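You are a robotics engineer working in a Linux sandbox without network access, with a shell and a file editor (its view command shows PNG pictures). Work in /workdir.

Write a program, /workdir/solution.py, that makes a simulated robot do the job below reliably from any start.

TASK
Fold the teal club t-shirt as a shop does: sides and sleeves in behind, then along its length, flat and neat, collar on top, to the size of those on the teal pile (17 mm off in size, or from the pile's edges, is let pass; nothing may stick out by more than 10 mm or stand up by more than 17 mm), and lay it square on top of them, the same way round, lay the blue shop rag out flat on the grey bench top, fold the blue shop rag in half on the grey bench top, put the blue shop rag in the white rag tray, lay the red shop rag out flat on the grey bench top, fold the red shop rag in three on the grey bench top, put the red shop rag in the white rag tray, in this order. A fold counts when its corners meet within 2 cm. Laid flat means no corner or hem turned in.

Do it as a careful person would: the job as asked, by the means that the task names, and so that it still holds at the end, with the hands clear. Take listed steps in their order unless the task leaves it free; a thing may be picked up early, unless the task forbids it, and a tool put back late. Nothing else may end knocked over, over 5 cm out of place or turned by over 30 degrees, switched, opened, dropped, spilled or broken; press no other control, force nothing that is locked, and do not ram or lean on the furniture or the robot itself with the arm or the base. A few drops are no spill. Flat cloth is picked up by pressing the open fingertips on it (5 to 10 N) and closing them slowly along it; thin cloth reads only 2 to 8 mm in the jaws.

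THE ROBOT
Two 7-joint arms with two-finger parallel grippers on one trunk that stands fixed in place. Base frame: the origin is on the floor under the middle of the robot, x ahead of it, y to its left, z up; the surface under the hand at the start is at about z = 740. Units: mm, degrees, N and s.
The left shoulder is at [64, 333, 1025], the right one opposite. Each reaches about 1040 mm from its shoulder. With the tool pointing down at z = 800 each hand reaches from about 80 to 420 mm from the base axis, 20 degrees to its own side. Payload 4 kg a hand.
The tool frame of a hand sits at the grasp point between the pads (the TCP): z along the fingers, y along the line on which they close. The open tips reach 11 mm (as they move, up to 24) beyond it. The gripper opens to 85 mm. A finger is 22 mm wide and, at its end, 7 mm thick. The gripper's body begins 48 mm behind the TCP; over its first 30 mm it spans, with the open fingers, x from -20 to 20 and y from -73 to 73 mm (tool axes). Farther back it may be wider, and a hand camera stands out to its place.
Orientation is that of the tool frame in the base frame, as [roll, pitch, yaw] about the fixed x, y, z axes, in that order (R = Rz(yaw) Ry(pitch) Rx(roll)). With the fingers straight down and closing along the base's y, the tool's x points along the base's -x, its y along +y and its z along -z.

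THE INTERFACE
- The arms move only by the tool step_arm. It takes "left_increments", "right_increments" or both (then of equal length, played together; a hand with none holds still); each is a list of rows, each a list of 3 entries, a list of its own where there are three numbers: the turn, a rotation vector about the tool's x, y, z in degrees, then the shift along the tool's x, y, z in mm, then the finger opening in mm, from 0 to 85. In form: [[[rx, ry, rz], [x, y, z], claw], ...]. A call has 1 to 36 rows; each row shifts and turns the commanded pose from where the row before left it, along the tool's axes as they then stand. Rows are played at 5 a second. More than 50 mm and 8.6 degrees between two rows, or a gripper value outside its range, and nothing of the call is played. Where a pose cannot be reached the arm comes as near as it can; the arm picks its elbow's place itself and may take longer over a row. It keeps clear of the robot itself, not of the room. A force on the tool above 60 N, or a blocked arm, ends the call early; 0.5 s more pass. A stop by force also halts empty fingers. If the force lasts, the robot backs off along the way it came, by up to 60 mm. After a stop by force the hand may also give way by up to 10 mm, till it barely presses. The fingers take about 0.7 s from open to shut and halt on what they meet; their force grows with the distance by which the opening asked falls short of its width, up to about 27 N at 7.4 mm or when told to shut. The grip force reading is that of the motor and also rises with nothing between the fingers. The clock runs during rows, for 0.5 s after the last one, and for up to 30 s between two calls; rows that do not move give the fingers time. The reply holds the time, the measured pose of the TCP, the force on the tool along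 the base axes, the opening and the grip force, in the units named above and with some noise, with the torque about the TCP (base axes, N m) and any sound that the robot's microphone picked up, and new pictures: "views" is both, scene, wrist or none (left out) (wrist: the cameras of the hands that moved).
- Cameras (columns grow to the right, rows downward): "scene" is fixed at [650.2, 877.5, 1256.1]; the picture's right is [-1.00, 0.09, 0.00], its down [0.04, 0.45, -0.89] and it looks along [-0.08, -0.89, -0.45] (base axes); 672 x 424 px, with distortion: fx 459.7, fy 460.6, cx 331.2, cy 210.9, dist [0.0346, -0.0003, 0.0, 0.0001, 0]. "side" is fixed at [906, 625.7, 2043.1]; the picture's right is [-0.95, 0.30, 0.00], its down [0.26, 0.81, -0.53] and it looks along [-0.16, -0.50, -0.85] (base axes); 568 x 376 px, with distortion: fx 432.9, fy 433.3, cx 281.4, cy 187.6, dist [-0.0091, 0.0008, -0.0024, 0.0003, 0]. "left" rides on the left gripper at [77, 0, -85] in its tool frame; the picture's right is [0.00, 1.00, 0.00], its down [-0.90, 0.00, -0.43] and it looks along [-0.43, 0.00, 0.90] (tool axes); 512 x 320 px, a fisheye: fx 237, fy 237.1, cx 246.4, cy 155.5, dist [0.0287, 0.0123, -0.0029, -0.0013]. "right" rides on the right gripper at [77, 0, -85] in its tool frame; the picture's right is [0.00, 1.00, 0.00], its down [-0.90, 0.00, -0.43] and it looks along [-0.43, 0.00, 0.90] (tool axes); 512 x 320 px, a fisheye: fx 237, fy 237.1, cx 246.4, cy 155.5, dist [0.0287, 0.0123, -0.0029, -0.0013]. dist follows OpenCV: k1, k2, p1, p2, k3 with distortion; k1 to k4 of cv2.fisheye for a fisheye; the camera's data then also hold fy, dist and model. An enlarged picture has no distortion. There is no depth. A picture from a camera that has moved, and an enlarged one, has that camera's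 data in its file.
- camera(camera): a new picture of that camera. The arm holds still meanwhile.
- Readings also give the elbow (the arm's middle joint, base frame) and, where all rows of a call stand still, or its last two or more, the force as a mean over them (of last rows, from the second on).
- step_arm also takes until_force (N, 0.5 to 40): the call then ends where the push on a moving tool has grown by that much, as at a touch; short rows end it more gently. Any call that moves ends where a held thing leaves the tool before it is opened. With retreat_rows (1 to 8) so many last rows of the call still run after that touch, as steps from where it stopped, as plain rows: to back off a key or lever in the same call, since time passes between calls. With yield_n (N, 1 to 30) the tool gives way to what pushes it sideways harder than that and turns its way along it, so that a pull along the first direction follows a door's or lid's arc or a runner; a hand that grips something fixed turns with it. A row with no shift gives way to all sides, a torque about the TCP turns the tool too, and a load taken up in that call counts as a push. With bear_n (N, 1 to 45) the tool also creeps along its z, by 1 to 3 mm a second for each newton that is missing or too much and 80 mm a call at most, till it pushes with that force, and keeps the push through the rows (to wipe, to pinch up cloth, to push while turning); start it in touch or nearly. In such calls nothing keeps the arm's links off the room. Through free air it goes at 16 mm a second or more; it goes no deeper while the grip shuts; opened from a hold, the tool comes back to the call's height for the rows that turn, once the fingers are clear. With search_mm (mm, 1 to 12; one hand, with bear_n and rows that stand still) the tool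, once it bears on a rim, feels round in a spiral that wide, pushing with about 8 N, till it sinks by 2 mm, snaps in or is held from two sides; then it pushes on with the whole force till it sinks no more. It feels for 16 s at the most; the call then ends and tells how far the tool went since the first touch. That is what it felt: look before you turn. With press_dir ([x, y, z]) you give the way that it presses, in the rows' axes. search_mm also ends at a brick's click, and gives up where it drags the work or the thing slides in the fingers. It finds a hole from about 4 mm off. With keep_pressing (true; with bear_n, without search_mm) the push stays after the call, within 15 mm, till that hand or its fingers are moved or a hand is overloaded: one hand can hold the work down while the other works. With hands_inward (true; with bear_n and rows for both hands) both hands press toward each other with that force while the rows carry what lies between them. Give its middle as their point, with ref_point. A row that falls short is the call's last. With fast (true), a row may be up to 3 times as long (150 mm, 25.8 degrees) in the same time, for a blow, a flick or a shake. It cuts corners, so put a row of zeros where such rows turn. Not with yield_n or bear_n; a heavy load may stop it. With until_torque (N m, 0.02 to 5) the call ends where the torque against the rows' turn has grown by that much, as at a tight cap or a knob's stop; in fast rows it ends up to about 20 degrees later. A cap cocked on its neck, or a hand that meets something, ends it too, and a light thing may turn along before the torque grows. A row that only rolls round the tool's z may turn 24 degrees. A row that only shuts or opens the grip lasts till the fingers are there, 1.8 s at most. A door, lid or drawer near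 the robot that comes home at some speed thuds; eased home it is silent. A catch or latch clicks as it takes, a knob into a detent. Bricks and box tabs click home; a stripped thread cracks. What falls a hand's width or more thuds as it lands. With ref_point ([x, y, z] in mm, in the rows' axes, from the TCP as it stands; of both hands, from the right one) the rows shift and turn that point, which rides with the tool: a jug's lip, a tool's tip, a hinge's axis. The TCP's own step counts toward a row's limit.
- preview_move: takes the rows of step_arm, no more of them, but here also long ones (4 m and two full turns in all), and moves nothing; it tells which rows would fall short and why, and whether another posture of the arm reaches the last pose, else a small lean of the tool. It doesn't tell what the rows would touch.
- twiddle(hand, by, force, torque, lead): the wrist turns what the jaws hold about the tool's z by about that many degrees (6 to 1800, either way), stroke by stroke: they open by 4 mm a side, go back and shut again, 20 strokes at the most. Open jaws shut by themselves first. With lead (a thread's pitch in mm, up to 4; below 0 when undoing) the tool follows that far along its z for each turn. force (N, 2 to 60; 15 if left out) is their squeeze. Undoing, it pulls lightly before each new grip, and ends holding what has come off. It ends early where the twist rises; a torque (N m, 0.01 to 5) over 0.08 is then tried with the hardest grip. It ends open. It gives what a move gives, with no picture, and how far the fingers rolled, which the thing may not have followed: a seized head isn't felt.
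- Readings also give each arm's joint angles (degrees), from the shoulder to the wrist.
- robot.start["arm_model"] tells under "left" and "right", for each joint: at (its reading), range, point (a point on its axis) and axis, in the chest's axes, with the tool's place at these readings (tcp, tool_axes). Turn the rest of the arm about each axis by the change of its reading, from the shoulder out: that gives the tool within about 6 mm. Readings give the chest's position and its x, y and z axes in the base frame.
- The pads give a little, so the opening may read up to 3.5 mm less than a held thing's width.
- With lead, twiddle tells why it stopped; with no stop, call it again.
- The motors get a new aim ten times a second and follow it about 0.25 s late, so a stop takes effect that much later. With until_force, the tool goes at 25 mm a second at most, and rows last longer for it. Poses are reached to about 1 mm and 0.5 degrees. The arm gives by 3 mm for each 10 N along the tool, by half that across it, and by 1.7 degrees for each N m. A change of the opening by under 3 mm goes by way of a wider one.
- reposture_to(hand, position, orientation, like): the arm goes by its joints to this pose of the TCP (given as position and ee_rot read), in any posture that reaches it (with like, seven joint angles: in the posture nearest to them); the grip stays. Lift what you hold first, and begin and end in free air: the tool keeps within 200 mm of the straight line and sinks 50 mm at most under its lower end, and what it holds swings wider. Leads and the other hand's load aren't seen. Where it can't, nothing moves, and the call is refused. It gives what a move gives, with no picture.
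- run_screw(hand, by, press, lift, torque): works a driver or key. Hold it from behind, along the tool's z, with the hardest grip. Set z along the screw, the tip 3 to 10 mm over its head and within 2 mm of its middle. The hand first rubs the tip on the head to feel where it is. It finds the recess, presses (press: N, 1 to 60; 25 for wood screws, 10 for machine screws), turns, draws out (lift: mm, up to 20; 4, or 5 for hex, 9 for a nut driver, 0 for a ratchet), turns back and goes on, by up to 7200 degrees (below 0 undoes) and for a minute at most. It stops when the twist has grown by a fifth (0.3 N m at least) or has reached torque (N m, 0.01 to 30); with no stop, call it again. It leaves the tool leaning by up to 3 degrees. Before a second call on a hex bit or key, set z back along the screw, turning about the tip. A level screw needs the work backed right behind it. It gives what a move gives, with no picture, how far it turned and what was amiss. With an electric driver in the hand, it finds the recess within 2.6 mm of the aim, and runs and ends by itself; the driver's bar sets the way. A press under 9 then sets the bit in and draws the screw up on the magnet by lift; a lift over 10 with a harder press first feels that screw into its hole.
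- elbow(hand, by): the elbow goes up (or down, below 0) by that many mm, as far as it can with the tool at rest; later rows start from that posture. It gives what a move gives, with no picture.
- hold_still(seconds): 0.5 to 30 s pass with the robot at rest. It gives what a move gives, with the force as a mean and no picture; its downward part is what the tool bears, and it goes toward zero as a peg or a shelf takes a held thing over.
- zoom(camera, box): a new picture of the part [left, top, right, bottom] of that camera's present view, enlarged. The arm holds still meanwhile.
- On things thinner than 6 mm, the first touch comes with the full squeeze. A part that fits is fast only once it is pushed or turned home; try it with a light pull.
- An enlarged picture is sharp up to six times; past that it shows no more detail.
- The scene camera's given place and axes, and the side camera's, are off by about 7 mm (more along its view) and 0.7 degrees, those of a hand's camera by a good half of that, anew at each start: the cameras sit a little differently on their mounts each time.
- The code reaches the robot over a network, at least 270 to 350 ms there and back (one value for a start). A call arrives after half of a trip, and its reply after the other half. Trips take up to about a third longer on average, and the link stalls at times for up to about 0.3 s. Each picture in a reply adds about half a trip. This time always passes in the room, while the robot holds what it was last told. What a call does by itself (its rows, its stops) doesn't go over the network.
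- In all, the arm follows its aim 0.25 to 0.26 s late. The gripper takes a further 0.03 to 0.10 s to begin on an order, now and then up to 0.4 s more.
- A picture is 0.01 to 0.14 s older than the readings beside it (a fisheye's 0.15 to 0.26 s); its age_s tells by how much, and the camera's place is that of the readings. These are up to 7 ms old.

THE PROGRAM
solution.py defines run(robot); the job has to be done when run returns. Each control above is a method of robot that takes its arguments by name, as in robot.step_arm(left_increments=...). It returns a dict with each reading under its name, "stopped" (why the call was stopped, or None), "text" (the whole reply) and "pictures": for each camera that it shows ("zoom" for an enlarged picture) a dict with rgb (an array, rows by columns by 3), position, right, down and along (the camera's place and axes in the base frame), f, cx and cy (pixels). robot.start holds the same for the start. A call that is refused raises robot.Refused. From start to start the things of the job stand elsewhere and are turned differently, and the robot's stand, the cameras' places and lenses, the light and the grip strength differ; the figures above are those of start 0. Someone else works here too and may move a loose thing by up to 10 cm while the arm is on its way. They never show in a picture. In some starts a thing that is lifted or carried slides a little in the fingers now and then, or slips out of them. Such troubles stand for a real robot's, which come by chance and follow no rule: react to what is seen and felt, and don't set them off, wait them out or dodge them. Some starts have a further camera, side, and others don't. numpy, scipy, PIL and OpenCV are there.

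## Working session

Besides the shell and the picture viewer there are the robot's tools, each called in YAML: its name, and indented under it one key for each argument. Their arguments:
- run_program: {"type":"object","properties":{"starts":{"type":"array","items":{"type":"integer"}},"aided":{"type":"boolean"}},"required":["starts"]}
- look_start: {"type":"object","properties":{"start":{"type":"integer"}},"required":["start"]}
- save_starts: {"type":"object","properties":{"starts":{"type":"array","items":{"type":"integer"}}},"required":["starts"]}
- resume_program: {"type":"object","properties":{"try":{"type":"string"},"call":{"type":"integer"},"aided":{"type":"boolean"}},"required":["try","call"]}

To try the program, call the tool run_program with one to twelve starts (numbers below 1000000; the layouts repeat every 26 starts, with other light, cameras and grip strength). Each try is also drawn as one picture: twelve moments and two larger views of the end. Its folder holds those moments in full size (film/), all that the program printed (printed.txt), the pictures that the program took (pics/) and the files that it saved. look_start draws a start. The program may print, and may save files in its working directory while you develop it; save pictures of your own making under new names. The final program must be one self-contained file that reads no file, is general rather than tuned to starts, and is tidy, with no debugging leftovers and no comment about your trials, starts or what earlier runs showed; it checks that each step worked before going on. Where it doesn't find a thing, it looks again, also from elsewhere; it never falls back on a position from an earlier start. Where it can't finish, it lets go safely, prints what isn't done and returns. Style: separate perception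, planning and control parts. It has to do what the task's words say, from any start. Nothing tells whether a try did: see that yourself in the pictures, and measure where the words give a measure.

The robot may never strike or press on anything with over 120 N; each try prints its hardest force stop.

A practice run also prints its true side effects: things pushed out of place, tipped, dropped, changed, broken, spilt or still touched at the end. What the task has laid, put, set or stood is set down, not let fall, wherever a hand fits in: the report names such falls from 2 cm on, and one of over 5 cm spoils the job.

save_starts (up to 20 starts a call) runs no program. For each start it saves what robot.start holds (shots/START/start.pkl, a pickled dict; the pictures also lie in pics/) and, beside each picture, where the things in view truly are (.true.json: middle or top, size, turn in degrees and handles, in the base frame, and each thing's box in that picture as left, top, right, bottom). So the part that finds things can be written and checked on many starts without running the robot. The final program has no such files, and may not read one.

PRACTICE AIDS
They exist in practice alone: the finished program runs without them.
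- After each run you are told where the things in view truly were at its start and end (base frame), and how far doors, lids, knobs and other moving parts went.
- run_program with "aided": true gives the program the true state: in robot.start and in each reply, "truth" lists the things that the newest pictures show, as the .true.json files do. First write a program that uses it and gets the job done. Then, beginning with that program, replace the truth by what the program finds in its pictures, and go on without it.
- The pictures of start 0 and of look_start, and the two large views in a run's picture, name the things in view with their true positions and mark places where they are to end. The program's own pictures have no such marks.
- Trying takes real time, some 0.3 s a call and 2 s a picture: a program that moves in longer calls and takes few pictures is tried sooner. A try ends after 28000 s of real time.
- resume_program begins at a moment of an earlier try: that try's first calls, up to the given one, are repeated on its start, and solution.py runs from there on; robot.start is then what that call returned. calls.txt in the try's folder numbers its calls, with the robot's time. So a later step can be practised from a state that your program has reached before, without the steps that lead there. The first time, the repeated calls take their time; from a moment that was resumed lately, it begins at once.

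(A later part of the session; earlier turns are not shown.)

```bash
cd /workdir; sed -i "s/last.append('iron'+re.search(r'\\\\\[\[^\\\\\]\]\*\\\\\]',l).group(0))/last.append(l.split()[1])/" tools/t_fl.py; grep -n iron tools/t_fl.py; python3 tools/t_fl.py 026 | sed 's/\. / /g; s/\.\]/]/g' | awk '{ if (NF<=5 && $1!="FLAT") printf "%s %s %s; ", $1,$3,$4; else print }' | cut -c1-420
```

```text
7:        if l.startswith('PLAN iron'): last.append(l.split()[1])
026:0:6 23.9 draw; 026:0:7 28.8 draw; 026:0:8 42.5 hem; 026:0:9 54.4 slant; 026:0:10 b 70.1 [257 270] top 18  |  16 z15 g7  b1.12 |   4 z1  g1  b1.16 |  24 z3  g2  b1.19 |   5 z1  g-3 b1.03 part
026:0:11 b 69.0 [251 275] top 12  |  14 z11 g9  b1.03 |   5 z2  g1  b0.83 |  28 z3  g2  b1.15 |  27 z1  g0  b1.21 hem
026:0:12 b 66.3 [242 274] top 18  |  17 z11 g5  b1.13 |  14 z1  g1  b1.11 |  28 z11 g1  b1.16 |  50 z1  g-1 b1.09 hem
026:0:13 b 68.3 [246 278] top 17  |  17 z17 g9  b0.98 |  10 z1  g-0 b0.99 |  29 z5  g4  b1.19 |  33 z1  g2  b1.26 hem
026:0:14 b 66.1 [242 273] top 18  |  22 z16 g7  b1.05 |  15 z1  g1  b1.11 |  28 z7  g-1 b1.21 |  47 z1  g-0 b1.12 hem
026:0:15 b 70.2 [252 276] top 18  |  12 z3  g6  b1.16 |  14 z3  g3  b1.01 |  18 z1  g7  b1.18 |   9 z1  g6  b1.16 hem
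026:0:16 b 75.8 [274 275] top 13  |   4 z13 g5  b1.14 |   4 z1  g1  b1.13 |   4 z1  g3  b1.13 |   3 z1  g3  b1.26 hem
          FLAT
026:0:20 37.4 hem; 026:0:21 b 66.0 [261 266] top 23  |  94 z1  g53 b2.05 |   9 z1  g20 b1.34 |  48 z1  g23 b1.48 |  10 z1  g3  b1.22 slant
026:0:22 b 73.5 [272 272] top 14  |   6 z4  g6  b1.25 |   6 z1  g5  b1.11 |  34 z1  g16 b1.42 |   4 z1  g1  b1.12 part
026:0:23 b 74.0 [272 273] top 15  |   5 z4  g5  b1.24 |   4 z1  g5  b1.12 |  29 z1  g12 b1.24 |   3 z1  g2  b1.10 iron0
026:0:24 b 74.6 [274 274] top 14  |   5 z4  g6  b1.27 |   6 z1  g6  b1.11 |  24 z1  g13 b1.50 |   5 z1  g4  b1.10 iron1
026:0:25 b 74.0 [270 276] top 17  |  15 z5  g14 b1.31 |   4 z1  g4  b1.10 |  26 z1  g14 b1.53 |   5 z1  g1  b1.10 hem
026:0:26 b 74.3 [271 276] top 14  |   4 z2  g5  b1.38 |   2 z1  g12 b1.24 |  27 z1  g15 b1.43 |   3 z1  g3  b1.18 iron0 iron0
026:0:27 b 74.9 [274 274] top 14  |   6 z2  g5  b1.36 |   8 z1  g5  b0.95 |  25 z1  g14 b1.47 |   4 z1  g2  b1.11 iron1 iron1
026:0:28 b 75.0 [275 275] top 13  |   2 z1  g6  b1.15 |   6 z1  g10 b1.31 |   1 z1  g1  b1.12 |  26 z1  g17 b1.42 hem
026:0:29 b 75.1 [274 275] top 9  |   1 z1  g6  b1.15 |   1 z1  g1  b1.29 |   2 z1  g1  b1.14 |  26 z1  g18 b1.42 iron0 iron0
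026:0:30 b 75.7 [275 275] top 9  |   3 z1  g6  b1.14 |   1 z1  g2  b1.30 |   1 z1  g0  b1.17 |  24 z1  g15 b1.54 iron1
026:0:31 b 74.4 [275 272] top 16  |   4 z1  g5  b1.14 |  10 z1  g11 b1.59 |   3 z1  g4  b1.13 |  26 z1  g16 b1.49 hem
026:0:32 b 71.8 [258 276] top 15  |   3 z1  g2  b1.14 |  11 z1  g3  b1.63 |  11 z1  g6  b1.14 |  31 z1  g16 b1.49 iron0 iron0
026:0:33 b 73.2 [266 272] top 9  |   2 z1  g-0 b1.12 |   8 z1  g-1 b1.26 |   7 z1  g5  b1.09 |  27 z1  g14 b1.51 iron1 iron1
026:1:6 42.2 draw; 026:1:7 34.0 slant; 026:1:8 32.0 draw; 026:1:9 29.9 slant; 026:1:10 25.3 draw; 026:1:11 40.2 draw; 026:1:12 33.4 slant; 026:1:13 28.5 draw; 026:1:14 23.8 slant; 026:1:15 30.8 draw; 026:1:16 27.3 slant; 026:1:17 32.2 draw; 026:1:18 30.2 slant; 026:1:19 24.5 slant; 026:1:20 33.1 draw; 026:1:21 21.9 draw; 026:1:22 33.6 draw; 026:1:23 34.6 draw; 026:1:24 33.3 draw; 026:1:25 28.2 draw; 026:1:26 27.0 dra
026:11:17 b 74.5 [273 275] top 18  |   3 z2  g3  b1.12 |   5 z3  g7  b1.15 |   3 z2  g3  b1.15 |  13 z18 g9  b1.29 iron0
026:11:18 b 74.5 [273 275] top 17  |   4 z2  g3  b1.12 |   3 z4  g7  b1.19 |   3 z2  g3  b1.19 |  10 z17 g6  b1.25 iron0
          FLAT
026:11:22 60.0 unfold; 026:11:23 65.8 hem; 026:11:24 b 71.1 [259 274] top 18  |  26 z8  g22 b1.32 |   4 z10 g-1 b1.07 |  17 z18 g8  b1.15 |  18 z13 g5  b1.13 hem
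026:11:25 b 72.5 [266 272] top 18  |  16 z3  g19 b1.42 |   5 z10 g1  b1.12 |  14 z18 g5  b1.06 |  12 z11 g6  b1.18 iron0
026:11:26 b 74.5 [272 275] top 18  |  15 z1  g19 b1.60 |   2 z10 g4  b1.24 |  11 z18 g4  b1.05 |   7 z12 g4  b1.24 iron1
026:11:27 b 68.7 [260 265] top 18  |  21 z9  g14 b1.35 |   3 z9  g-4 b1.11 |  23 z12 g15 b1.08 |  10 z17 g7  b1.26 hem
026:11:28 b 74.3 [272 272] top 11  |   8 z11 g9  b1.47 |   2 z10 g0  b1.06 |   6 z6  g5  b1.18 |   6 z8  g-3 b1.05 iron0 iron0 iron0
026:11:29 b 74.4 [271 275] top 11  |   1 z6  g4  b1.25 |   1 z11 g1  b1.07 |   6 z6  g5  b1.14 |   5 z9  g-1 b1.05 iron1
          FLAT
026:14:6 35.8 draw; 026:14:7 59.6 slant; 026:14:8 r 73.8 [271 272] top 13  |  23 z1  g14 b1.58 |   5 z3  g6  b1.20 |   4 z4  g3  b1.30 |   7 z5  g4  b1.00 hem
026:14:9 r 74.3 [272 273] top 9  |  19 z1  g11 b1.52 |   5 z4  g6  b1.14 |   4 z2  g3  b1.27 |   3 z7  g1  b1.01 iron0
026:14:10 r 74.6 [273 273] top 10  |  19 z1  g12 b1.44 |   5 z4  g7  b1.18 |   3 z2  g3  b1.31 |   2 z7  g1  b1.03 iron1
026:14:11 r 74.0 [273 272] top 13  |  21 z1  g12 b1.49 |   4 z3  g6  b1.16 |   4 z4  g4  b1.29 |   9 z7  g6  b1.08 hem
026:14:12 r 74.3 [273 273] top 9  |  19 z1  g12 b1.52 |   4 z4  g6  b1.18 |   3 z2  g4  b1.29 |   5 z7  g4  b1.10 iron0
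026:14:13 r 74.6 [273 273] top 9  |  18 z1  g12 b1.50 |   4 z4  g6  b1.16 |   3 z2  g4  b1.27 |   4 z7  g3  b1.11 iron1
026:14:14 r 74.2 [273 272] top 14  |  21 z1  g12 b1.49 |   4 z1  g7  b1.20 |   5 z6  g2  b1.23 |   9 z6  g7  b1.09 hem
026:14:15 r 74.7 [274 273] top 12  |  19 z1  g12 b1.50 |   4 z1  g7  b1.18 |   2 z4  g3  b1.28 |   5 z7  g4  b1.12 iron0
026:14:16 r 75.0 [274 274] top 12  |  19 z1  g13 b1.47 |   4 z1  g7  b1.19 |   2 z4  g2  b1.25 |   4 z7  g4  b1.14 iron1
026:14:17 r 75.0 [274 273] top 13  |  21 z1  g14 b1.49 |   3 z1  g6  b1.19 |   4 z5  g2  b1.27 |   0 z11 g1  b0.95 hem
026:14:18 r 75.1 [273 275] top 10  |  19 z1  g12 b1.51 |   3 z1  g6  b1.22 |   1 z3  g4  b1.37 |   2 z9  g2  b0.94 iron0
026:14:19 r 75.2 [274 274] top 11  |  19 z1  g13 b1.54 |   3 z1  g7  b1.21 |   2 z3  g3  b1.31 |   1 z9  g1  b1.00 iron1
026:14:20 r 74.7 [273 274] top 10  |  22 z1  g14 b1.49 |   2 z3  g5  b1.21 |   2 z2  g2  b1.26 |   7 z8  g7  b1.03 hem
026:14:21 r 75.0 [272 275] top 9  |  19 z1  g12 b1.50 |   3 z3  g5  b1.17 |   2 z1  g3  b1.26 |   5 z8  g4  b1.08 iron0
026:14:22 r 75.1 [273 275] top 9  |  19 z1  g13 b1.49 |   3 z3  g6  b1.16 |   1 z1  g4  b1.24 |   4 z8  g4  b1.10 iron1
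026:14:23 r 74.9 [274 274] top 13  |  21 z1  g14 b1.50 |   2 z1  g6  b1.18 |   2 z3  g3  b1.21 |   4 z8  g3  b0.95 hem
026:14:24 r 75.1 [273 275] top 10  |  19 z1  g13 b1.50 |   2 z1  g6  b1.19 |   2 z1  g3  b1.24 |   4 z8  g2  b1.00 iron0
026:14:25 r 75.3 [273 274] top 10  |  19 z1  g13 b1.55 |   2 z1  g5  b1.19 |   1 z1  g3  b1.24 |   3 z8  g2  b0.97 iron1
026:14:26 r 69.1 [247 275] top 18  |  34 z1  g13 b1.48 |  12 z1  g7  b1.20 |   5 z1  g-6 b1.26 |  47 z1  g2  b1.10 hem
026:14:27 24.2 part; 026:14:28 32.9 draw; 026:14:29 34.0 slant; 026:14:30 29.8 draw; 026:14:31 66.0 slant; 026:14:32 r 73.2 [268 273] top 26  |   2 z1  g2  b1.24 |  17 z26 g10 b1.18 |   6 z6  g3  b1.08 |  21 z1  g12 b1.39 hem
026:14:33 r 74.4 [271 273] top 21  |   2 z1  g4  b1.23 |   8 z21 g2  b1.06 |   2 z6  g2  b1.11 |   1 z1  g2  b1.14 iron0 iron0
          FLAT
026:14:36 25.6 draw; 026:14:37 40.4 hem; 026:14:38 37.5 draw; 026:15:6 24.3 draw; 026:15:7 35.3 draw; 026:15:8 28.7 draw; 026:15:9 38.7 draw; 026:15:10 39.8 slant; 026:15:11 b 72.5 [270 270] top 16  |   5 z1  g1  b1.14 |  19 z15 g13 b1.65 |   6 z12 g1  b0.82 |  22 z13 g10 b1.15 hem
026:15:12 b 74.3 [272 271] top 15  |   5 z1  g1  b1.16 |  14 z15 g7  b1.61 |   5 z11 g2  b0.99 |  13 z13 g10 b1.49 iron0 iron0
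026:15:13 b 73.1 [272 272] top 16  |   6 z1  g2  b1.10 |  18 z13 g11 b1.56 |   5 z11 g1  b0.96 |  30 z1  g27 b1.56 iron1 iron1
026:15:14 b 73.2 [271 270] top 17  |   5 z1  g2  b1.24 |  17 z17 g6  b1.36 |   4 z8  g1  b1.02 |  13 z13 g9  b1.49 part
026:15:15 b 73.9 [270 273] top 14  |   5 z1  g2  b1.20 |  10 z14 g3  b1.43 |   5 z9  g1  b0.95 |  13 z12 g7  b1.32 iron0 iron0
          FLAT
026:15:19 b 68.7 [252 269] top 18  |   9 z9  g7  b1.08 |  17 z1  g5  b1.16 |  53 z1  g19 b1.35 |  15 z6  g-6 b0.99 unfold
026:15:20 b 74.1 [271 273] top 13  |  10 z1  g12 b1.40 |   2 z1  g-1 b1.26 |  18 z13 g11 b1.54 |   5 z6  g0  b1.01 hem
026:15:21 b 73.6 [271 273] top 13  |   5 z1  g7  b1.32 |  10 z1  g10 b1.20 |  19 z11 g11 b1.50 |   4 z6  g-1 b1.07 iron0 iron0
026:15:22 b 75.0 [273 273] top 12  |   4 z1  g8  b1.32 |   3 z1  g0  b1.18 |  14 z11 g7  b1.47 |   6 z6  g2  b1.10 iron1
026:15:23 b 71.6 [261 276] top 40  |   7 z1  g8  b1.43 |  28 z4  g9  b1.12 |  21 z28 g9  b1.48 |   4 z7  g3  b1.04 hem
026:15:24 b 73.3 [265 280] top 37  |   8 z1  g1  b1.29 |  24 z2  g12 b1.12 |  23 z24 g17 b1.60 |   2 z6  g8  b1.01 iron0 iron0
026:15:25 b 72.6 [263 273] top 37  |   4 z1  g2  b1.28 |   7 z1  g5  b1.31 |  22 z18 g12 b1.60 |   4 z6  g0  b1.05 iron1
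026:15:26 b 72.1 [262 274] top 45  |  11 z1  g8  b1.41 |  24 z29 g8  b1.22 |  22 z11 g12 b1.59 |   6 z6  g-0 b1.04 hem
026:15:27 b 73.8 [266 278] top 37  |   2 z1  g3  b1.29 |  16 z21 g10 b1.46 |  18 z11 g9  b1.48 |   4 z6  g2  b0.98 iron0 iron0
026:15:28 b 74.5 [270 274] top 31  |   4 z1  g2  b1.30 |   6 z19 g1  b1.05 |  16 z11 g8  b1.49 |   5 z6  g-1 b0.97 iron1 iron1
          FLAT
026:19:6 32.3 draw; 026:19:7 31.0 slant; 026:19:8 53.8 draw; 026:19:9 r 69.6 [270 260] top 20  |  14 z12 g6  b1.16 |  64 z2  g24 b1.26 |   6 z1  g2  b1.31 |   4 z1  g2  b1.18 hem
026:19:10 r 68.9 [268 256] top 21  |  20 z12 g10 b1.18 |  51 z3  g12 b1.29 |   5 z1  g-1 b1.42 |   7 z1  g5  b1.17 iron0
026:19:11 r 69.0 [271 255] top 21  |  19 z12 g9  b1.17 |  51 z2  g11 b1.23 |   3 z1  g-1 b1.44 |   8 z1  g7  b1.17 iron1
026:19:12 r 72.0 [261 273] top 17  |   8 z1  g2  b1.27 |  14 z12 g11 b1.09 |  10 z1  g5  b1.25 |  13 z1  g5  b1.32 hem
026:19:13 r 74.8 [272 274] top 16  |   2 z1  g7  b1.34 |   4 z16 g-1 b1.16 |   4 z1  g6  b1.28 |   4 z1  g4  b1.37 iron0
          FLAT
026:19:16 43.7 hem; 026:19:17 36.8 slant; 026:19:18 37.7 hem; 026:19:19 48.7 hem; 026:19:20 r 75.0 [274 274] top 14  |   9 z13 g8  b1.50 |   2 z5  g3  b1.08 |   7 z3  g6  b1.20 |   2 z9  g1  b1.14 hem
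026:19:21 r 75.6 [274 274] top 12  |   3 z10 g1  b1.16 |   1 z4  g2  b1.14 |   6 z2  g6  b1.29 |   3 z9  g3  b1.21 iron0
          FLAT
026:19:24 46.4 hem; 026:19:25 14.0 hem; 026:19:26 51.3 draw; 026:19:27 r 73.1 [266 275] top 14  |   8 z3  g11 b1.19 |   2 z1  g-0 b1.16 |  17 z11 g13 b1.34 |   9 z1  g2  b1.16 hem
026:19:28 r 74.4 [272 273] top 13  |   2 z7  g1  b1.06 |   2 z1  g3  b1.20 |  15 z10 g10 b1.29 |   4 z1  g2  b1.13 iron0 iron0
026:19:29 r 74.8 [272 275] top 12  |   2 z7  g2  b1.09 |   3 z1  g2  b1.16 |  16 z11 g13 b1.31 |   4 z1  g2  b1.11 iron1
026:19:30 r 74.4 [273 273] top 12  |   4 z1  g7  b1.47 |   2 z1  g3  b1.20 |  18 z11 g13 b1.31 |   4 z1  g2  b1.19 hem
026:19:31 r 74.7 [272 274] top 12  |   2 z1  g5  b1.49 |   1 z1  g3  b1.19 |  18 z11 g13 b1.27 |   4 z1  g2  b1.15 iron0 iron0
026:19:32 r 74.8 [272 274] top 12  |   2 z1  g5  b1.47 |   3 z1  g2  b1.16 |  18 z11 g14 b1.31 |   6 z1  g2  b1.15 iron1
          FLAT
026:2:6 27.0 draw; 026:2:7 32.7 slant; 026:2:8 32.2 draw; 026:2:9 35.4 draw; 026:2:10 42.1 draw; 026:2:11 26.9 draw; 026:2:12 34.5 draw; 026:2:13 36.4 hem; 026:2:14 23.5 draw; 026:2:15 64.5 slant; 026:2:16 b 72.9 [270 270] top 24  |   5 z1  g1  b1.24 |  11 z6  g8  b1.11 |   1 z6  g-1 b1.18 |  22 z24 g15 b1.40 hem
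026:2:17 b 74.0 [272 272] top 25  |   5 z1  g2  b1.28 |  10 z5  g8  b1.12 |   2 z5  g1  b1.22 |  19 z25 g11 b1.49 iron0
026:2:18 b 74.2 [273 272] top 25  |   5 z1  g2  b1.29 |   9 z5  g8  b1.13 |   2 z5  g1  b1.23 |  18 z25 g10 b1.45 iron0
026:2:19 b 74.3 [272 274] top 14  |   4 z1  g2  b1.24 |  10 z5  g9  b1.12 |   2 z5  g1  b1.19 |  22 z14 g13 b1.63 iron1
026:2:20 b 73.5 [273 272] top 19  |   4 z3  g4  b1.17 |  15 z19 g14 b1.30 |   2 z5  g1  b1.20 |  23 z14 g12 b1.49 hem
026:2:21 b 72.3 [269 275] top 45  |   3 z1  g4  b1.23 |  54 z45 g31 b1.35 |  10 z5  g7  b1.26 |  25 z14 g15 b1.62 iron0 iron0
026:2:22 b 72.9 [270 276] top 24  |   3 z1  g4  b1.23 |  54 z24 g30 b1.36 |   8 z5  g6  b1.24 |  21 z13 g12 b1.60 iron1 iron1
026:2:23 b 74.4 [273 273] top 20  |  31 z13 g18 b1.49 |   2 z1  g1  b1.12 |  13 z20 g8  b1.25 |   2 z4  g1  b1.20 part
026:2:24 b 75.4 [273 274] top 19  |  19 z19 g12 b1.65 |   2 z1  g1  b1.11 |   1 z6  g0  b1.07 |   2 z4  g2  b1.27 iron0 iron0
026:2:25 b 75.7 [275 274] top 15  |  23 z15 g15 b1.57 |   2 z1  g1  b1.09 |   1 z7  g-1 b1.05 |   2 z4  g1  b1.18 iron1
026:2:26 b 74.3 [272 274] top 15  |  25 z15 g15 b1.53 |   1 z1  g1  b1.13 |   3 z1  g5  b1.12 |   5 z8  g5  b1.01 hem
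026:2:27 b 75.0 [273 274] top 15  |  23 z15 g14 b1.54 |   1 z1  g1  b1.08 |   3 z1  g5  b1.12 |   4 z7  g4  b1.14 iron0
026:2:28 b 75.2 [274 274] top 16  |  23 z16 g14 b1.60 |   1 z1  g2  b1.10 |   3 z1  g5  b1.10 |   3 z7  g3  b1.12 iron1
026:2:29 b 74.9 [273 276] top 15  |  24 z15 g16 b1.57 |   2 z1  g2  b1.11 |   6 z3  g7  b1.07 |   5 z8  g3  b1.12 hem
026:2:30 b 75.2 [274 275] top 18  |  20 z18 g13 b1.55 |   3 z1  g0  b1.09 |   4 z3  g6  b1.03 |   5 z8  g5  b1.15 iron0
026:2:31 b 75.4 [274 275] top 16  |  21 z16 g14 b1.61 |   3 z1  g1  b1.13 |   4 z3  g6  b1.06 |   4 z8  g5  b1.15 iron1
026:2:32 b 75.1 [273 275] top 15  |  25 z15 g15 b1.66 |   3 z1  g1  b1.12 |  11 z14 g6  b1.35 |   4 z10 g2  b1.04 hem
026:2:33 b 75.2 [274 275] top 15  |  24 z15 g14 b1.52 |   2 z1  g1  b1.12 |   7 z10 g5  b1.17 |   3 z8  g2  b1.06 iron0 iron0
026:2:34 b 75.6 [274 274] top 15  |  23 z15 g13 b1.56 |   3 z1  g1  b1.12 |   6 z10 g4  b1.21 |   2 z8  g1  b1.05 iron1
026:2:35 b 74.1 [272 272] top 15  |  25 z15 g15 b1.53 |   2 z1  g0  b1.13 |  16 z15 g8  b1.28 |  10 z7  g5  b0.96 hem
026:2:36 b 74.8 [272 274] top 17  |  21 z17 g12 b1.60 |   1 z1  g1  b1.12 |  12 z14 g8  b1.32 |   6 z7  g1  b1.02 iron0 iron0
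026:2:37 b 75.4 [274 275] top 16  |  22 z16 g14 b1.54 |   1 z1  g2  b1.11 |  11 z14 g7  b1.33 |   5 z7  g2  b1.04 iron1
026:3:6 29.8 draw; 026:3:7 50.2 slant; 026:3:8 r 73.6 [270 274] top 17  |   8 z1  g10 b1.30 |   7 z3  g7  b1.18 |   2 z1  g2  b1.08 |   5 z1  g2  b1.16 hem
026:3:9 r 73.9 [271 272] top 15  |   3 z1  g5  b1.32 |   6 z3  g6  b1.17 |   2 z1  g2  b1.09 |   3 z1  g1  b1.12 iron0
          FLAT
026:3:12 39.8 hem; 026:3:13 r 68.7 [259 266] top 17  |  37 z1  g16 b1.49 |  10 z4  g5  b1.21 |  39 z1  g16 b1.46 |   1 z1  g-2 b1.15 slant
026:3:14 r 71.2 [268 269] top 15  |  30 z1  g13 b1.45 |  19 z1  g27 b1.42 |  31 z1  g17 b1.49 |   3 z1  g-0 b1.12 iron0 iron0
026:3:15 r 71.5 [269 269] top 13  |  25 z1  g12 b1.36 |  11 z1  g27 b1.42 |  38 z1  g25 b1.43 |   3 z1  g-1 b1.12 iron1 iron1 iron1
026:3:16 r 73.2 [271 271] top 12  |   1 z2  g4  b1.12 |   7 z1  g5  b1.28 |   3 z1  g3  b1.16 |  29 z1  g15 b1.36 part
026:3:17 r 73.8 [272 272] top 12  |   2 z2  g5  b1.15 |   4 z1  g4  b1.27 |   1 z1  g2  b1.14 |  29 z1  g15 b1.41 iron0
026:3:18 r 74.4 [272 272] top 10  |   2 z2  g5  b1.12 |   3 z1  g3  b1.26 |   5 z1  g5  b1.13 |  23 z1  g11 b1.34 iron1
          FLAT
026:3:22 39.9 hem; 026:3:23 29.7 slant; 026:3:24 28.0 draw; 026:3:25 22.0 draw; 026:3:26 47.9 draw; 026:3:27 53.2 slant; 026:3:28 r 72.2 [267 272] top 17  |   7 z7  g4  b1.15 |  10 z1  g8  b1.34 |   9 z11 g4  b1.13 |  14 z11 g11 b1.20 part
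026:3:29 r 73.8 [270 274] top 14  |   4 z8  g4  b1.15 |   1 z1  g2  b1.35 |   9 z14 g4  b1.12 |  12 z7  g12 b1.45 iron0 iron0
026:3:30 r 74.1 [272 274] top 12  |   3 z7  g6  b1.13 |   2 z1  g3  b1.28 |   9 z12 g6  b1.16 |   8 z3  g10 b1.52 iron1
026:3:31 r 70.9 [258 274] top 17  |   5 z3  g-3 b1.11 |  20 z1  g-1 b1.10 |  16 z15 g6  b1.09 |  14 z4  g10 b1.46 hem
026:3:32 r 74.9 [272 274] top 15  |   3 z3  g2  b1.14 |  10 z1  g11 b1.38 |   7 z13 g5  b1.13 |   6 z5  g7  b1.48 iron0
026:5:6 22.7 draw; 026:5:7 55.3 draw; 026:5:8 b 73.4 [274 270] top 19  |  23 z1  g23 b1.54 |   5 z5  g4  b1.15 |  10 z19 g4  b1.34 |   2 z3  g2  b1.08 hem
026:5:9 b 73.8 [273 272] top 19  |  21 z1  g20 b1.63 |   6 z4  g5  b1.16 |   9 z19 g5  b1.38 |   3 z2  g2  b1.10 iron0
026:5:10 b 73.7 [270 272] top 19  |  21 z1  g17 b1.53 |   6 z4  g4  b1.21 |   8 z19 g1  b1.23 |   4 z2  g1  b1.16 iron1
026:5:11 b 74.3 [273 273] top 21  |  21 z1  g19 b1.55 |   5 z1  g6  b1.24 |  11 z21 g5  b1.41 |   2 z3  g2  b1.10 hem
026:5:12 b 73.9 [273 271] top 20  |  19 z1  g18 b1.61 |   6 z1  g6  b1.22 |  12 z20 g7  b1.47 |   2 z2  g2  b1.12 iron0 iron0
026:5:13 b 72.6 [271 273] top 12  |  20 z1  g19 b1.60 |   8 z1  g7  b1.23 |  31 z11 g26 b1.63 |   3 z2  g2  b1.17 iron1 iron1
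026:5:14 b 71.9 [272 267] top 16  |  18 z7  g16 b1.20 |   4 z3  g3  b1.08 |  19 z14 g12 b1.65 |   4 z1  g3  b1.12 part
026:5:15 b 73.9 [271 273] top 12  |   5 z11 g4  b1.31 |   2 z3  g2  b1.03 |  19 z12 g12 b1.59 |   3 z1  g3  b1.16 iron0 iron0
026:5:16 b 73.9 [273 272] top 11  |   6 z11 g5  b1.33 |   2 z2  g3  b1.04 |  16 z11 g10 b1.46 |   3 z1  g3  b1.11 iron1
          FLAT
026:5:20 32.3 unfold; 026:5:21 28.2 draw; 026:5:22 30.4 hem; 026:5:23 29.4 slant; 026:5:24 30.5 draw; 026:5:25 38.2 draw; 026:5:26 39.9 slant; 026:5:27 b 73.9 [271 271] top 12  |   2 z2  g-0 b1.22 |  12 z5  g11 b1.17 |   4 z8  g-4 b1.09 |   8 z9  g8  b1.35 hem
026:5:28 b 74.6 [272 272] top 11  |   3 z1  g1  b1.22 |   5 z8  g4  b1.17 |   5 z7  g-2 b1.03 |   7 z8  g8  b1.34 iron0 iron0
          FLAT
026:5:31 56.4 hem; 026:5:32 b 72.7 [268 272] top 15  |   4 z1  g1  b1.13 |  20 z4  g13 b1.39 |   6 z4  g5  b1.18 |  11 z15 g3  b1.19 hem
026:5:33 b 72.0 [267 271] top 15  |   5 z1  g2  b1.15 |  23 z1  g22 b1.52 |   7 z4  g5  b1.20 |  12 z15 g2  b1.30 iron0
026:5:34 b 70.8 [265 270] top 15  |  10 z1  g4  b1.15 |  27 z1  g25 b1.36 |  10 z4  g7  b1.21 |  14 z15 g3  b1.30 iron1
026:7:6 33.3 draw; 026:7:7 41.5 draw; 026:7:8 55.4 draw; 026:7:9 r 73.5 [274 269] top 15  |  17 z2  g19 b1.38 |   1 z1  g2  b1.10 |  15 z13 g10 b1.49 |   2 z1  g2  b1.24 hem
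026:7:10 r 74.3 [273 273] top 14  |  11 z1  g12 b1.34 |   2 z1  g0  b1.09 |  15 z5  g15 b1.45 |   1 z1  g3  b1.23 iron0 iron0
026:7:11 r 75.8 [275 274] top 11  |   2 z1  g5  b1.29 |   2 z1  g1  b1.10 |   8 z11 g7  b1.52 |   1 z1  g3  b1.26 iron1 iron1
026:7:12 r 74.3 [275 270] top 13  |   4 z1  g6  b1.29 |   1 z1  g2  b1.08 |  15 z13 g11 b1.45 |   3 z4  g4  b1.17 hem
026:7:13 r 75.4 [274 275] top 13  |   3 z1  g6  b1.25 |   2 z1  g1  b1.11 |  10 z13 g6  b1.46 |   1 z2  g4  b1.21 iron0
026:7:14 r 75.8 [275 275] top 11  |   3 z1  g7  b1.26 |   2 z1  g2  b1.09 |   4 z7  g5  b1.27 |   1 z2  g4  b1.20 iron1
          FLAT
026:7:18 r 70.2 [251 273] top 17  |  24 z1  g1  b1.47 |   9 z1  g-3 b1.20 |  10 z9  g4  b1.23 |   9 z1  g3  b1.16 unfold
026:7:19 r 73.6 [271 273] top 15  |   7 z1  g7  b1.52 |   3 z1  g0  b1.11 |  19 z4  g18 b1.16 |   5 z4  g3  b1.22 hem
026:7:20 r 74.8 [273 273] top 12  |   4 z1  g6  b1.48 |   3 z1  g-0 b1.08 |   5 z6  g7  b1.16 |   2 z1  g2  b1.21 iron0 iron0
026:7:21 r 75.3 [274 276] top 12  |   3 z1  g6  b1.34 |   3 z1  g1  b1.12 |   3 z9  g8  b1.22 |   4 z1  g4  b1.28 iron1
          FLAT
026:7:25 38.9 unfold; 026:7:26 25.4 draw; 026:7:27 39.4 draw; 026:7:28 30.0 draw; 026:7:29 40.8 draw; 026:7:30 32.3 draw; 026:7:31 26.2 draw; 026:7:32 28.7 hem; 026:7:33 31.0 draw; 026:7:34 40.3 draw; 026:8:6 46.4 draw; 026:8:7 b 66.0 [274 239] top 27  |  32 z1  g11 b1.24 |  92 z5  g24 b1.41 |   5 z12 g-4 b1.44 |  12 z5  g8  b1.13 part
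026:8:8 b 74.3 [273 275] top 17  |   8 z1  g5  b1.10 |  13 z11 g11 b1.49 |   2 z1  g1  b1.14 |  12 z2  g10 b1.03 hem
026:8:9 b 75.5 [274 275] top 13  |   6 z1  g2  b1.09 |   2 z8  g1  b1.13 |   1 z1  g1  b1.12 |   7 z3  g6  b1.23 iron0
          FLAT
026:8:10 b 69.2 [256 272] top 27  |  21 z1  g13 b1.11 |   8 z7  g4  b1.12 |   6 z1  g1  b1.18 |  24 z2  g13 b1.24
026:8:11 b 75.2 [273 275] top 8  |   6 z1  g0  b1.06 |   3 z8  g5  b1.18 |   2 z1  g1  b1.24 |   4 z1  g2  b1.19 iron0 iron0
          FLAT
026:8:13 63.7 unfold; 026:8:14 b 75.4 [272 276] top 13  |   1 z10 g3  b1.07 |   3 z10 g-1 b1.03 |   5 z1  g5  b1.27 |   4 z1  g2  b1.11 hem
          FLAT
026:8:16 64.0 unfold; 026:8:17 b 75.6 [275 274] top 16  |   5 z1  g1  b1.16 |  14 z16 g10 b1.47 |   0 z1  g3  b1.24 |   5 z1  g4  b1.14 hem
026:8:18 b 75.6 [274 275] top 13  |   6 z1  g1  b1.18 |   9 z13 g6  b1.37 |   1 z1  g2  b1.18 |   6 z1  g5  b1.14 iron0
          FLAT
026:8:19 b 73.2 [267 274] top 14  |   7 z1  g1  b1.11 |  17 z14 g11 b1.38 |   5 z1  g1  b1.20 |  11 z1  g6  b1.18
026:8:20 b 70.2 [252 273] top 10  |  10 z1  g-5 b1.12 |  18 z10 g2  b1.28 |  16 z1  g5  b1.21 |  13 z1  g3  b1.10 iron0
026:8:21 b 75.2 [273 274] top 12  |   4 z1  g1  b1.15 |   6 z12 g4  b1.38 |   3 z1  g3  b1.21 |   8 z3  g5  b1.15 hem
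026:8:22 b 75.6 [272 275] top 12  |   5 z1  g1  b1.11 |   5 z12 g2  b1.31 |   2 z1  g1  b1.20 |   8 z3  g4  b1.12 iron0
          FLAT
026:8:24 31.5 unfold; 026:8:25 b 72.9 [270 271] top 15  |   3 z1  g-0 b1.09 |  11 z12 g7  b1.35 |  14 z1  g11 b1.19 |   3 z1  g2  b1.17 hem
026:8:26 b 74.5 [271 273] top 12  |   4 z1  g1  b1.12 |   6 z12 g3  b1.35 |   3 z1  g-3 b1.14 |   4 z1  g3  b1.13 iron0 iron0
          FLAT
026:8:28 b 70.8 [256 272] top 21  |   5 z1  g3  b1.15 |  19 z12 g7  b1.35 |  16 z1  g4  b1.19 |   9 z5  g6  b1.09 unfold
026:8:29 b 74.9 [272 275] top 12  |   4 z1  g2  b1.14 |   6 z12 g3  b1.34 |   3 z1  g2  b1.14 |   3 z6  g6  b1.06 iron0
          FLAT
026:8:31 42.7 unfold; 026:8:32 b 74.9 [272 273] top 12  |   1 z7  g4  b1.10 |   2 z9  g0  b1.14 |   7 z1  g6  b1.49 |   4 z12 g-3 b1.03 hem
026:8:33 b 75.3 [273 274] top 11  |   1 z6  g4  b1.10 |   1 z8  g1  b1.11 |   3 z1  g3  b1.41 |   3 z11 g-1 b1.04 iron0
          FLAT
026:9:6 38.1 draw; 026:9:7 54.7 slant; 026:9:8 r 71.2 [266 272] top 21  |  34 z1  g17 b1.58 |  11 z5  g7  b1.20 |  32 z1  g16 b1.14 |   8 z1  g6  b1.26 hem
026:9:9 r 73.8 [270 271] top 13  |  30 z1  g15 b1.56 |   6 z6  g5  b1.23 |   3 z1  g-2 b1.18 |   8 z1  g6  b1.22 iron0 iron0
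026:9:10 r 74.0 [270 273] top 9  |  27 z1  g15 b1.59 |   7 z6  g6  b1.20 |   3 z1  g-1 b1.16 |   9 z1  g7  b1.23 iron1
026:9:11 r 74.8 [274 272] top 11  |  29 z1  g17 b1.57 |   4 z1  g6  b1.24 |   2 z1  g3  b1.32 |   4 z1  g4  b1.27 hem
026:9:12 r 75.1 [273 273] top 8  |  26 z1  g13 b1.54 |   4 z1  g5  b1.25 |   3 z1  g1  b1.23 |   5 z1  g4  b1.22 iron0
026:9:13 r 75.0 [273 273] top 7  |  24 z1  g13 b1.54 |   4 z1  g5  b1.23 |   3 z1  g1  b1.24 |   5 z1  g5  b1.23 iron1
026:9:14 r 74.8 [274 274] top 9  |  26 z1  g17 b1.68 |   4 z1  g6  b1.23 |   4 z1  g5  b1.29 |   2 z1  g5  b1.22 hem
026:9:15 r 74.8 [273 273] top 8  |  24 z1  g13 b1.64 |   4 z1  g5  b1.24 |   2 z1  g4  b1.25 |   3 z1  g4  b1.25 iron0
026:9:16 r 75.0 [273 274] top 9  |  24 z1  g13 b1.63 |   4 z1  g6  b1.24 |   1 z1  g5  b1.25 |   3 z1  g4  b1.25 iron1
026:9:17 r 75.1 [274 272] top 11  |  25 z1  g15 b1.60 |   4 z1  g5  b1.21 |   7 z1  g5  b1.27 |   1 z1  g2  b1.14 hem
026:9:18 r 74.9 [273 274] top 8  |  24 z1  g14 b1.55 |   3 z1  g5  b1.21 |   6 z1  g5  b1.33 |   2 z1  g3  b1.16 iron0
026:9:19 r 75.1 [274 274] top 9  |  24 z1  g14 b1.59 |   3 z1  g5  b1.22 |   6 z1  g4  b1.27 |   1 z1  g3  b1.17 iron1
026:9:20 r 75.3 [274 273] top 11  |  25 z1  g15 b1.51 |   3 z1  g4  b1.18 |   7 z2  g3  b1.25 |   2 z1  g1  b1.18 hem
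026:9:21 r 75.0 [274 274] top 9  |  24 z1  g14 b1.58 |   2 z1  g5  b1.22 |   5 z1  g3  b1.26 |   1 z1  g3  b1.19 iron0
026:9:22 r 75.2 [273 274] top 10  |  23 z1  g13 b1.57 |   2 z1  g4  b1.20 |   6 z2  g3  b1.23 |   2 z1  g2  b1.19 iron1
026:9:23 r 75.1 [275 274] top 10  |  25 z1  g15 b1.53 |   3 z1  g5  b1.20 |   2 z1  g3  b1.29 |   2 z1  g4  b1.22 hem
026:9:24 r 75.2 [272 274] top 10  |  23 z1  g13 b1.57 |   2 z1  g5  b1.23 |   3 z1  g3  b1.29 |   1 z1  g1  b1.17 iron0
026:9:25 r 75.3 [274 274] top 9  |  23 z1  g14 b1.52 |   2 z1  g5  b1.23 |   1 z1  g3  b1.24 |   1 z1  g3  b1.18 iron1
026:9:26 r 75.3 [275 274] top 9  |  25 z1  g16 b1.52 |   1 z1  g4  b1.19 |   5 z1  g2  b1.29 |   0 z1  g3  b1.16 hem
026:9:27 r 75.3 [273 275] top 8  |  24 z1  g14 b1.59 |   2 z1  g5  b1.23 |   4 z1  g2  b1.23 |   1 z1  g3  b1.21 iron0
026:9:28 r 75.3 [273 274] top 8  |  23 z1  g13 b1.54 |   2 z1  g4  b1.21 |   4 z1  g1  b1.24 |   1 z1  g3  b1.18 iron1
026:9:29 r 75.2 [274 273] top 10  |  25 z1  g15 b1.52 |   1 z1  g4  b1.19 |   2 z1  g3  b1.27 |   2 z1  g3  b1.18 hem
026:9:30 r 75.3 [273 274] top 9  |  23 z1  g13 b1.54 |   2 z1  g4  b1.20 |   2 z1  g3  b1.23 |   1 z1  g2  b1.16 iron0
026:9:31 r 75.4 [274 275] top 9  |  23 z1  g13 b1.58 |   2 z1  g5  b1.20 |   2 z1  g4  b1.27 |   2 z1  g2  b1.17 iron1
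026:9:32 r 75.2 [274 274] top 12  |  27 z1  g17 b1.54 |   2 z1  g5  b1.22 |   3 z1  g4  b1.28 |   2 z1  g3  b1.17 hem
026:9:33 r 75.0 [273 273] top 11  |  27 z1  g15 b1.44 |   2 z1  g4  b1.20 |   3 z1  g3  b1.25 |   2 z1  g2  b1.17 iron0
026:9:34 r 75.3 [273 275] top 9  |  25 z1  g14 b1.58 |   2 z1  g4  b1.19 |   3 z1  g2  b1.24 |   1 z1  g2  b1.18 iron1
026:9:35 r 75.4 [275 274] top 12  |  27 z1  g18 b1.53 |   1 z1  g4  b1.24 |   6 z1  g3  b1.25 |   1 z1  g3  b1.13 hem
026:9:36 r 75.2 [273 274] top 11  |  25 z1  g14 b1.47 |   0 z1  g3  b1.23 |   5 z1  g3  b1.21 |   0 z1  g3  b1.17 iron0
026:9:37 r 75.4 [274 275] top 9  |  24 z1  g14 b1.58 |   1 z1  g4  b1.22 |   5 z1  g3  b1.21 |   1 z1  g3  b1.19 iron1
026:9:38 r 75.2 [276 273] top 12  |  28 z1  g18 b1.54 |   1 z1  g5  b1.22 |   4 z2  g5  b1.21 |   1 z1  g4  b1.16 hem
026:9:39 r 75.1 [273 274] top 12  |  27 z1  g16 b1.48 |   1 z1  g3  b1.22 |   5 z1  g4  b1.20 |   1 z1  g2  b1.16 iron0
026:9:40 r 75.5 [273 276] top 10  |  24 z1  g14 b1.52 |   1 z1  g4  b1.20 |   4 z1  g4  b1.25 |   1 z1  g3  b1.19 iron1
```

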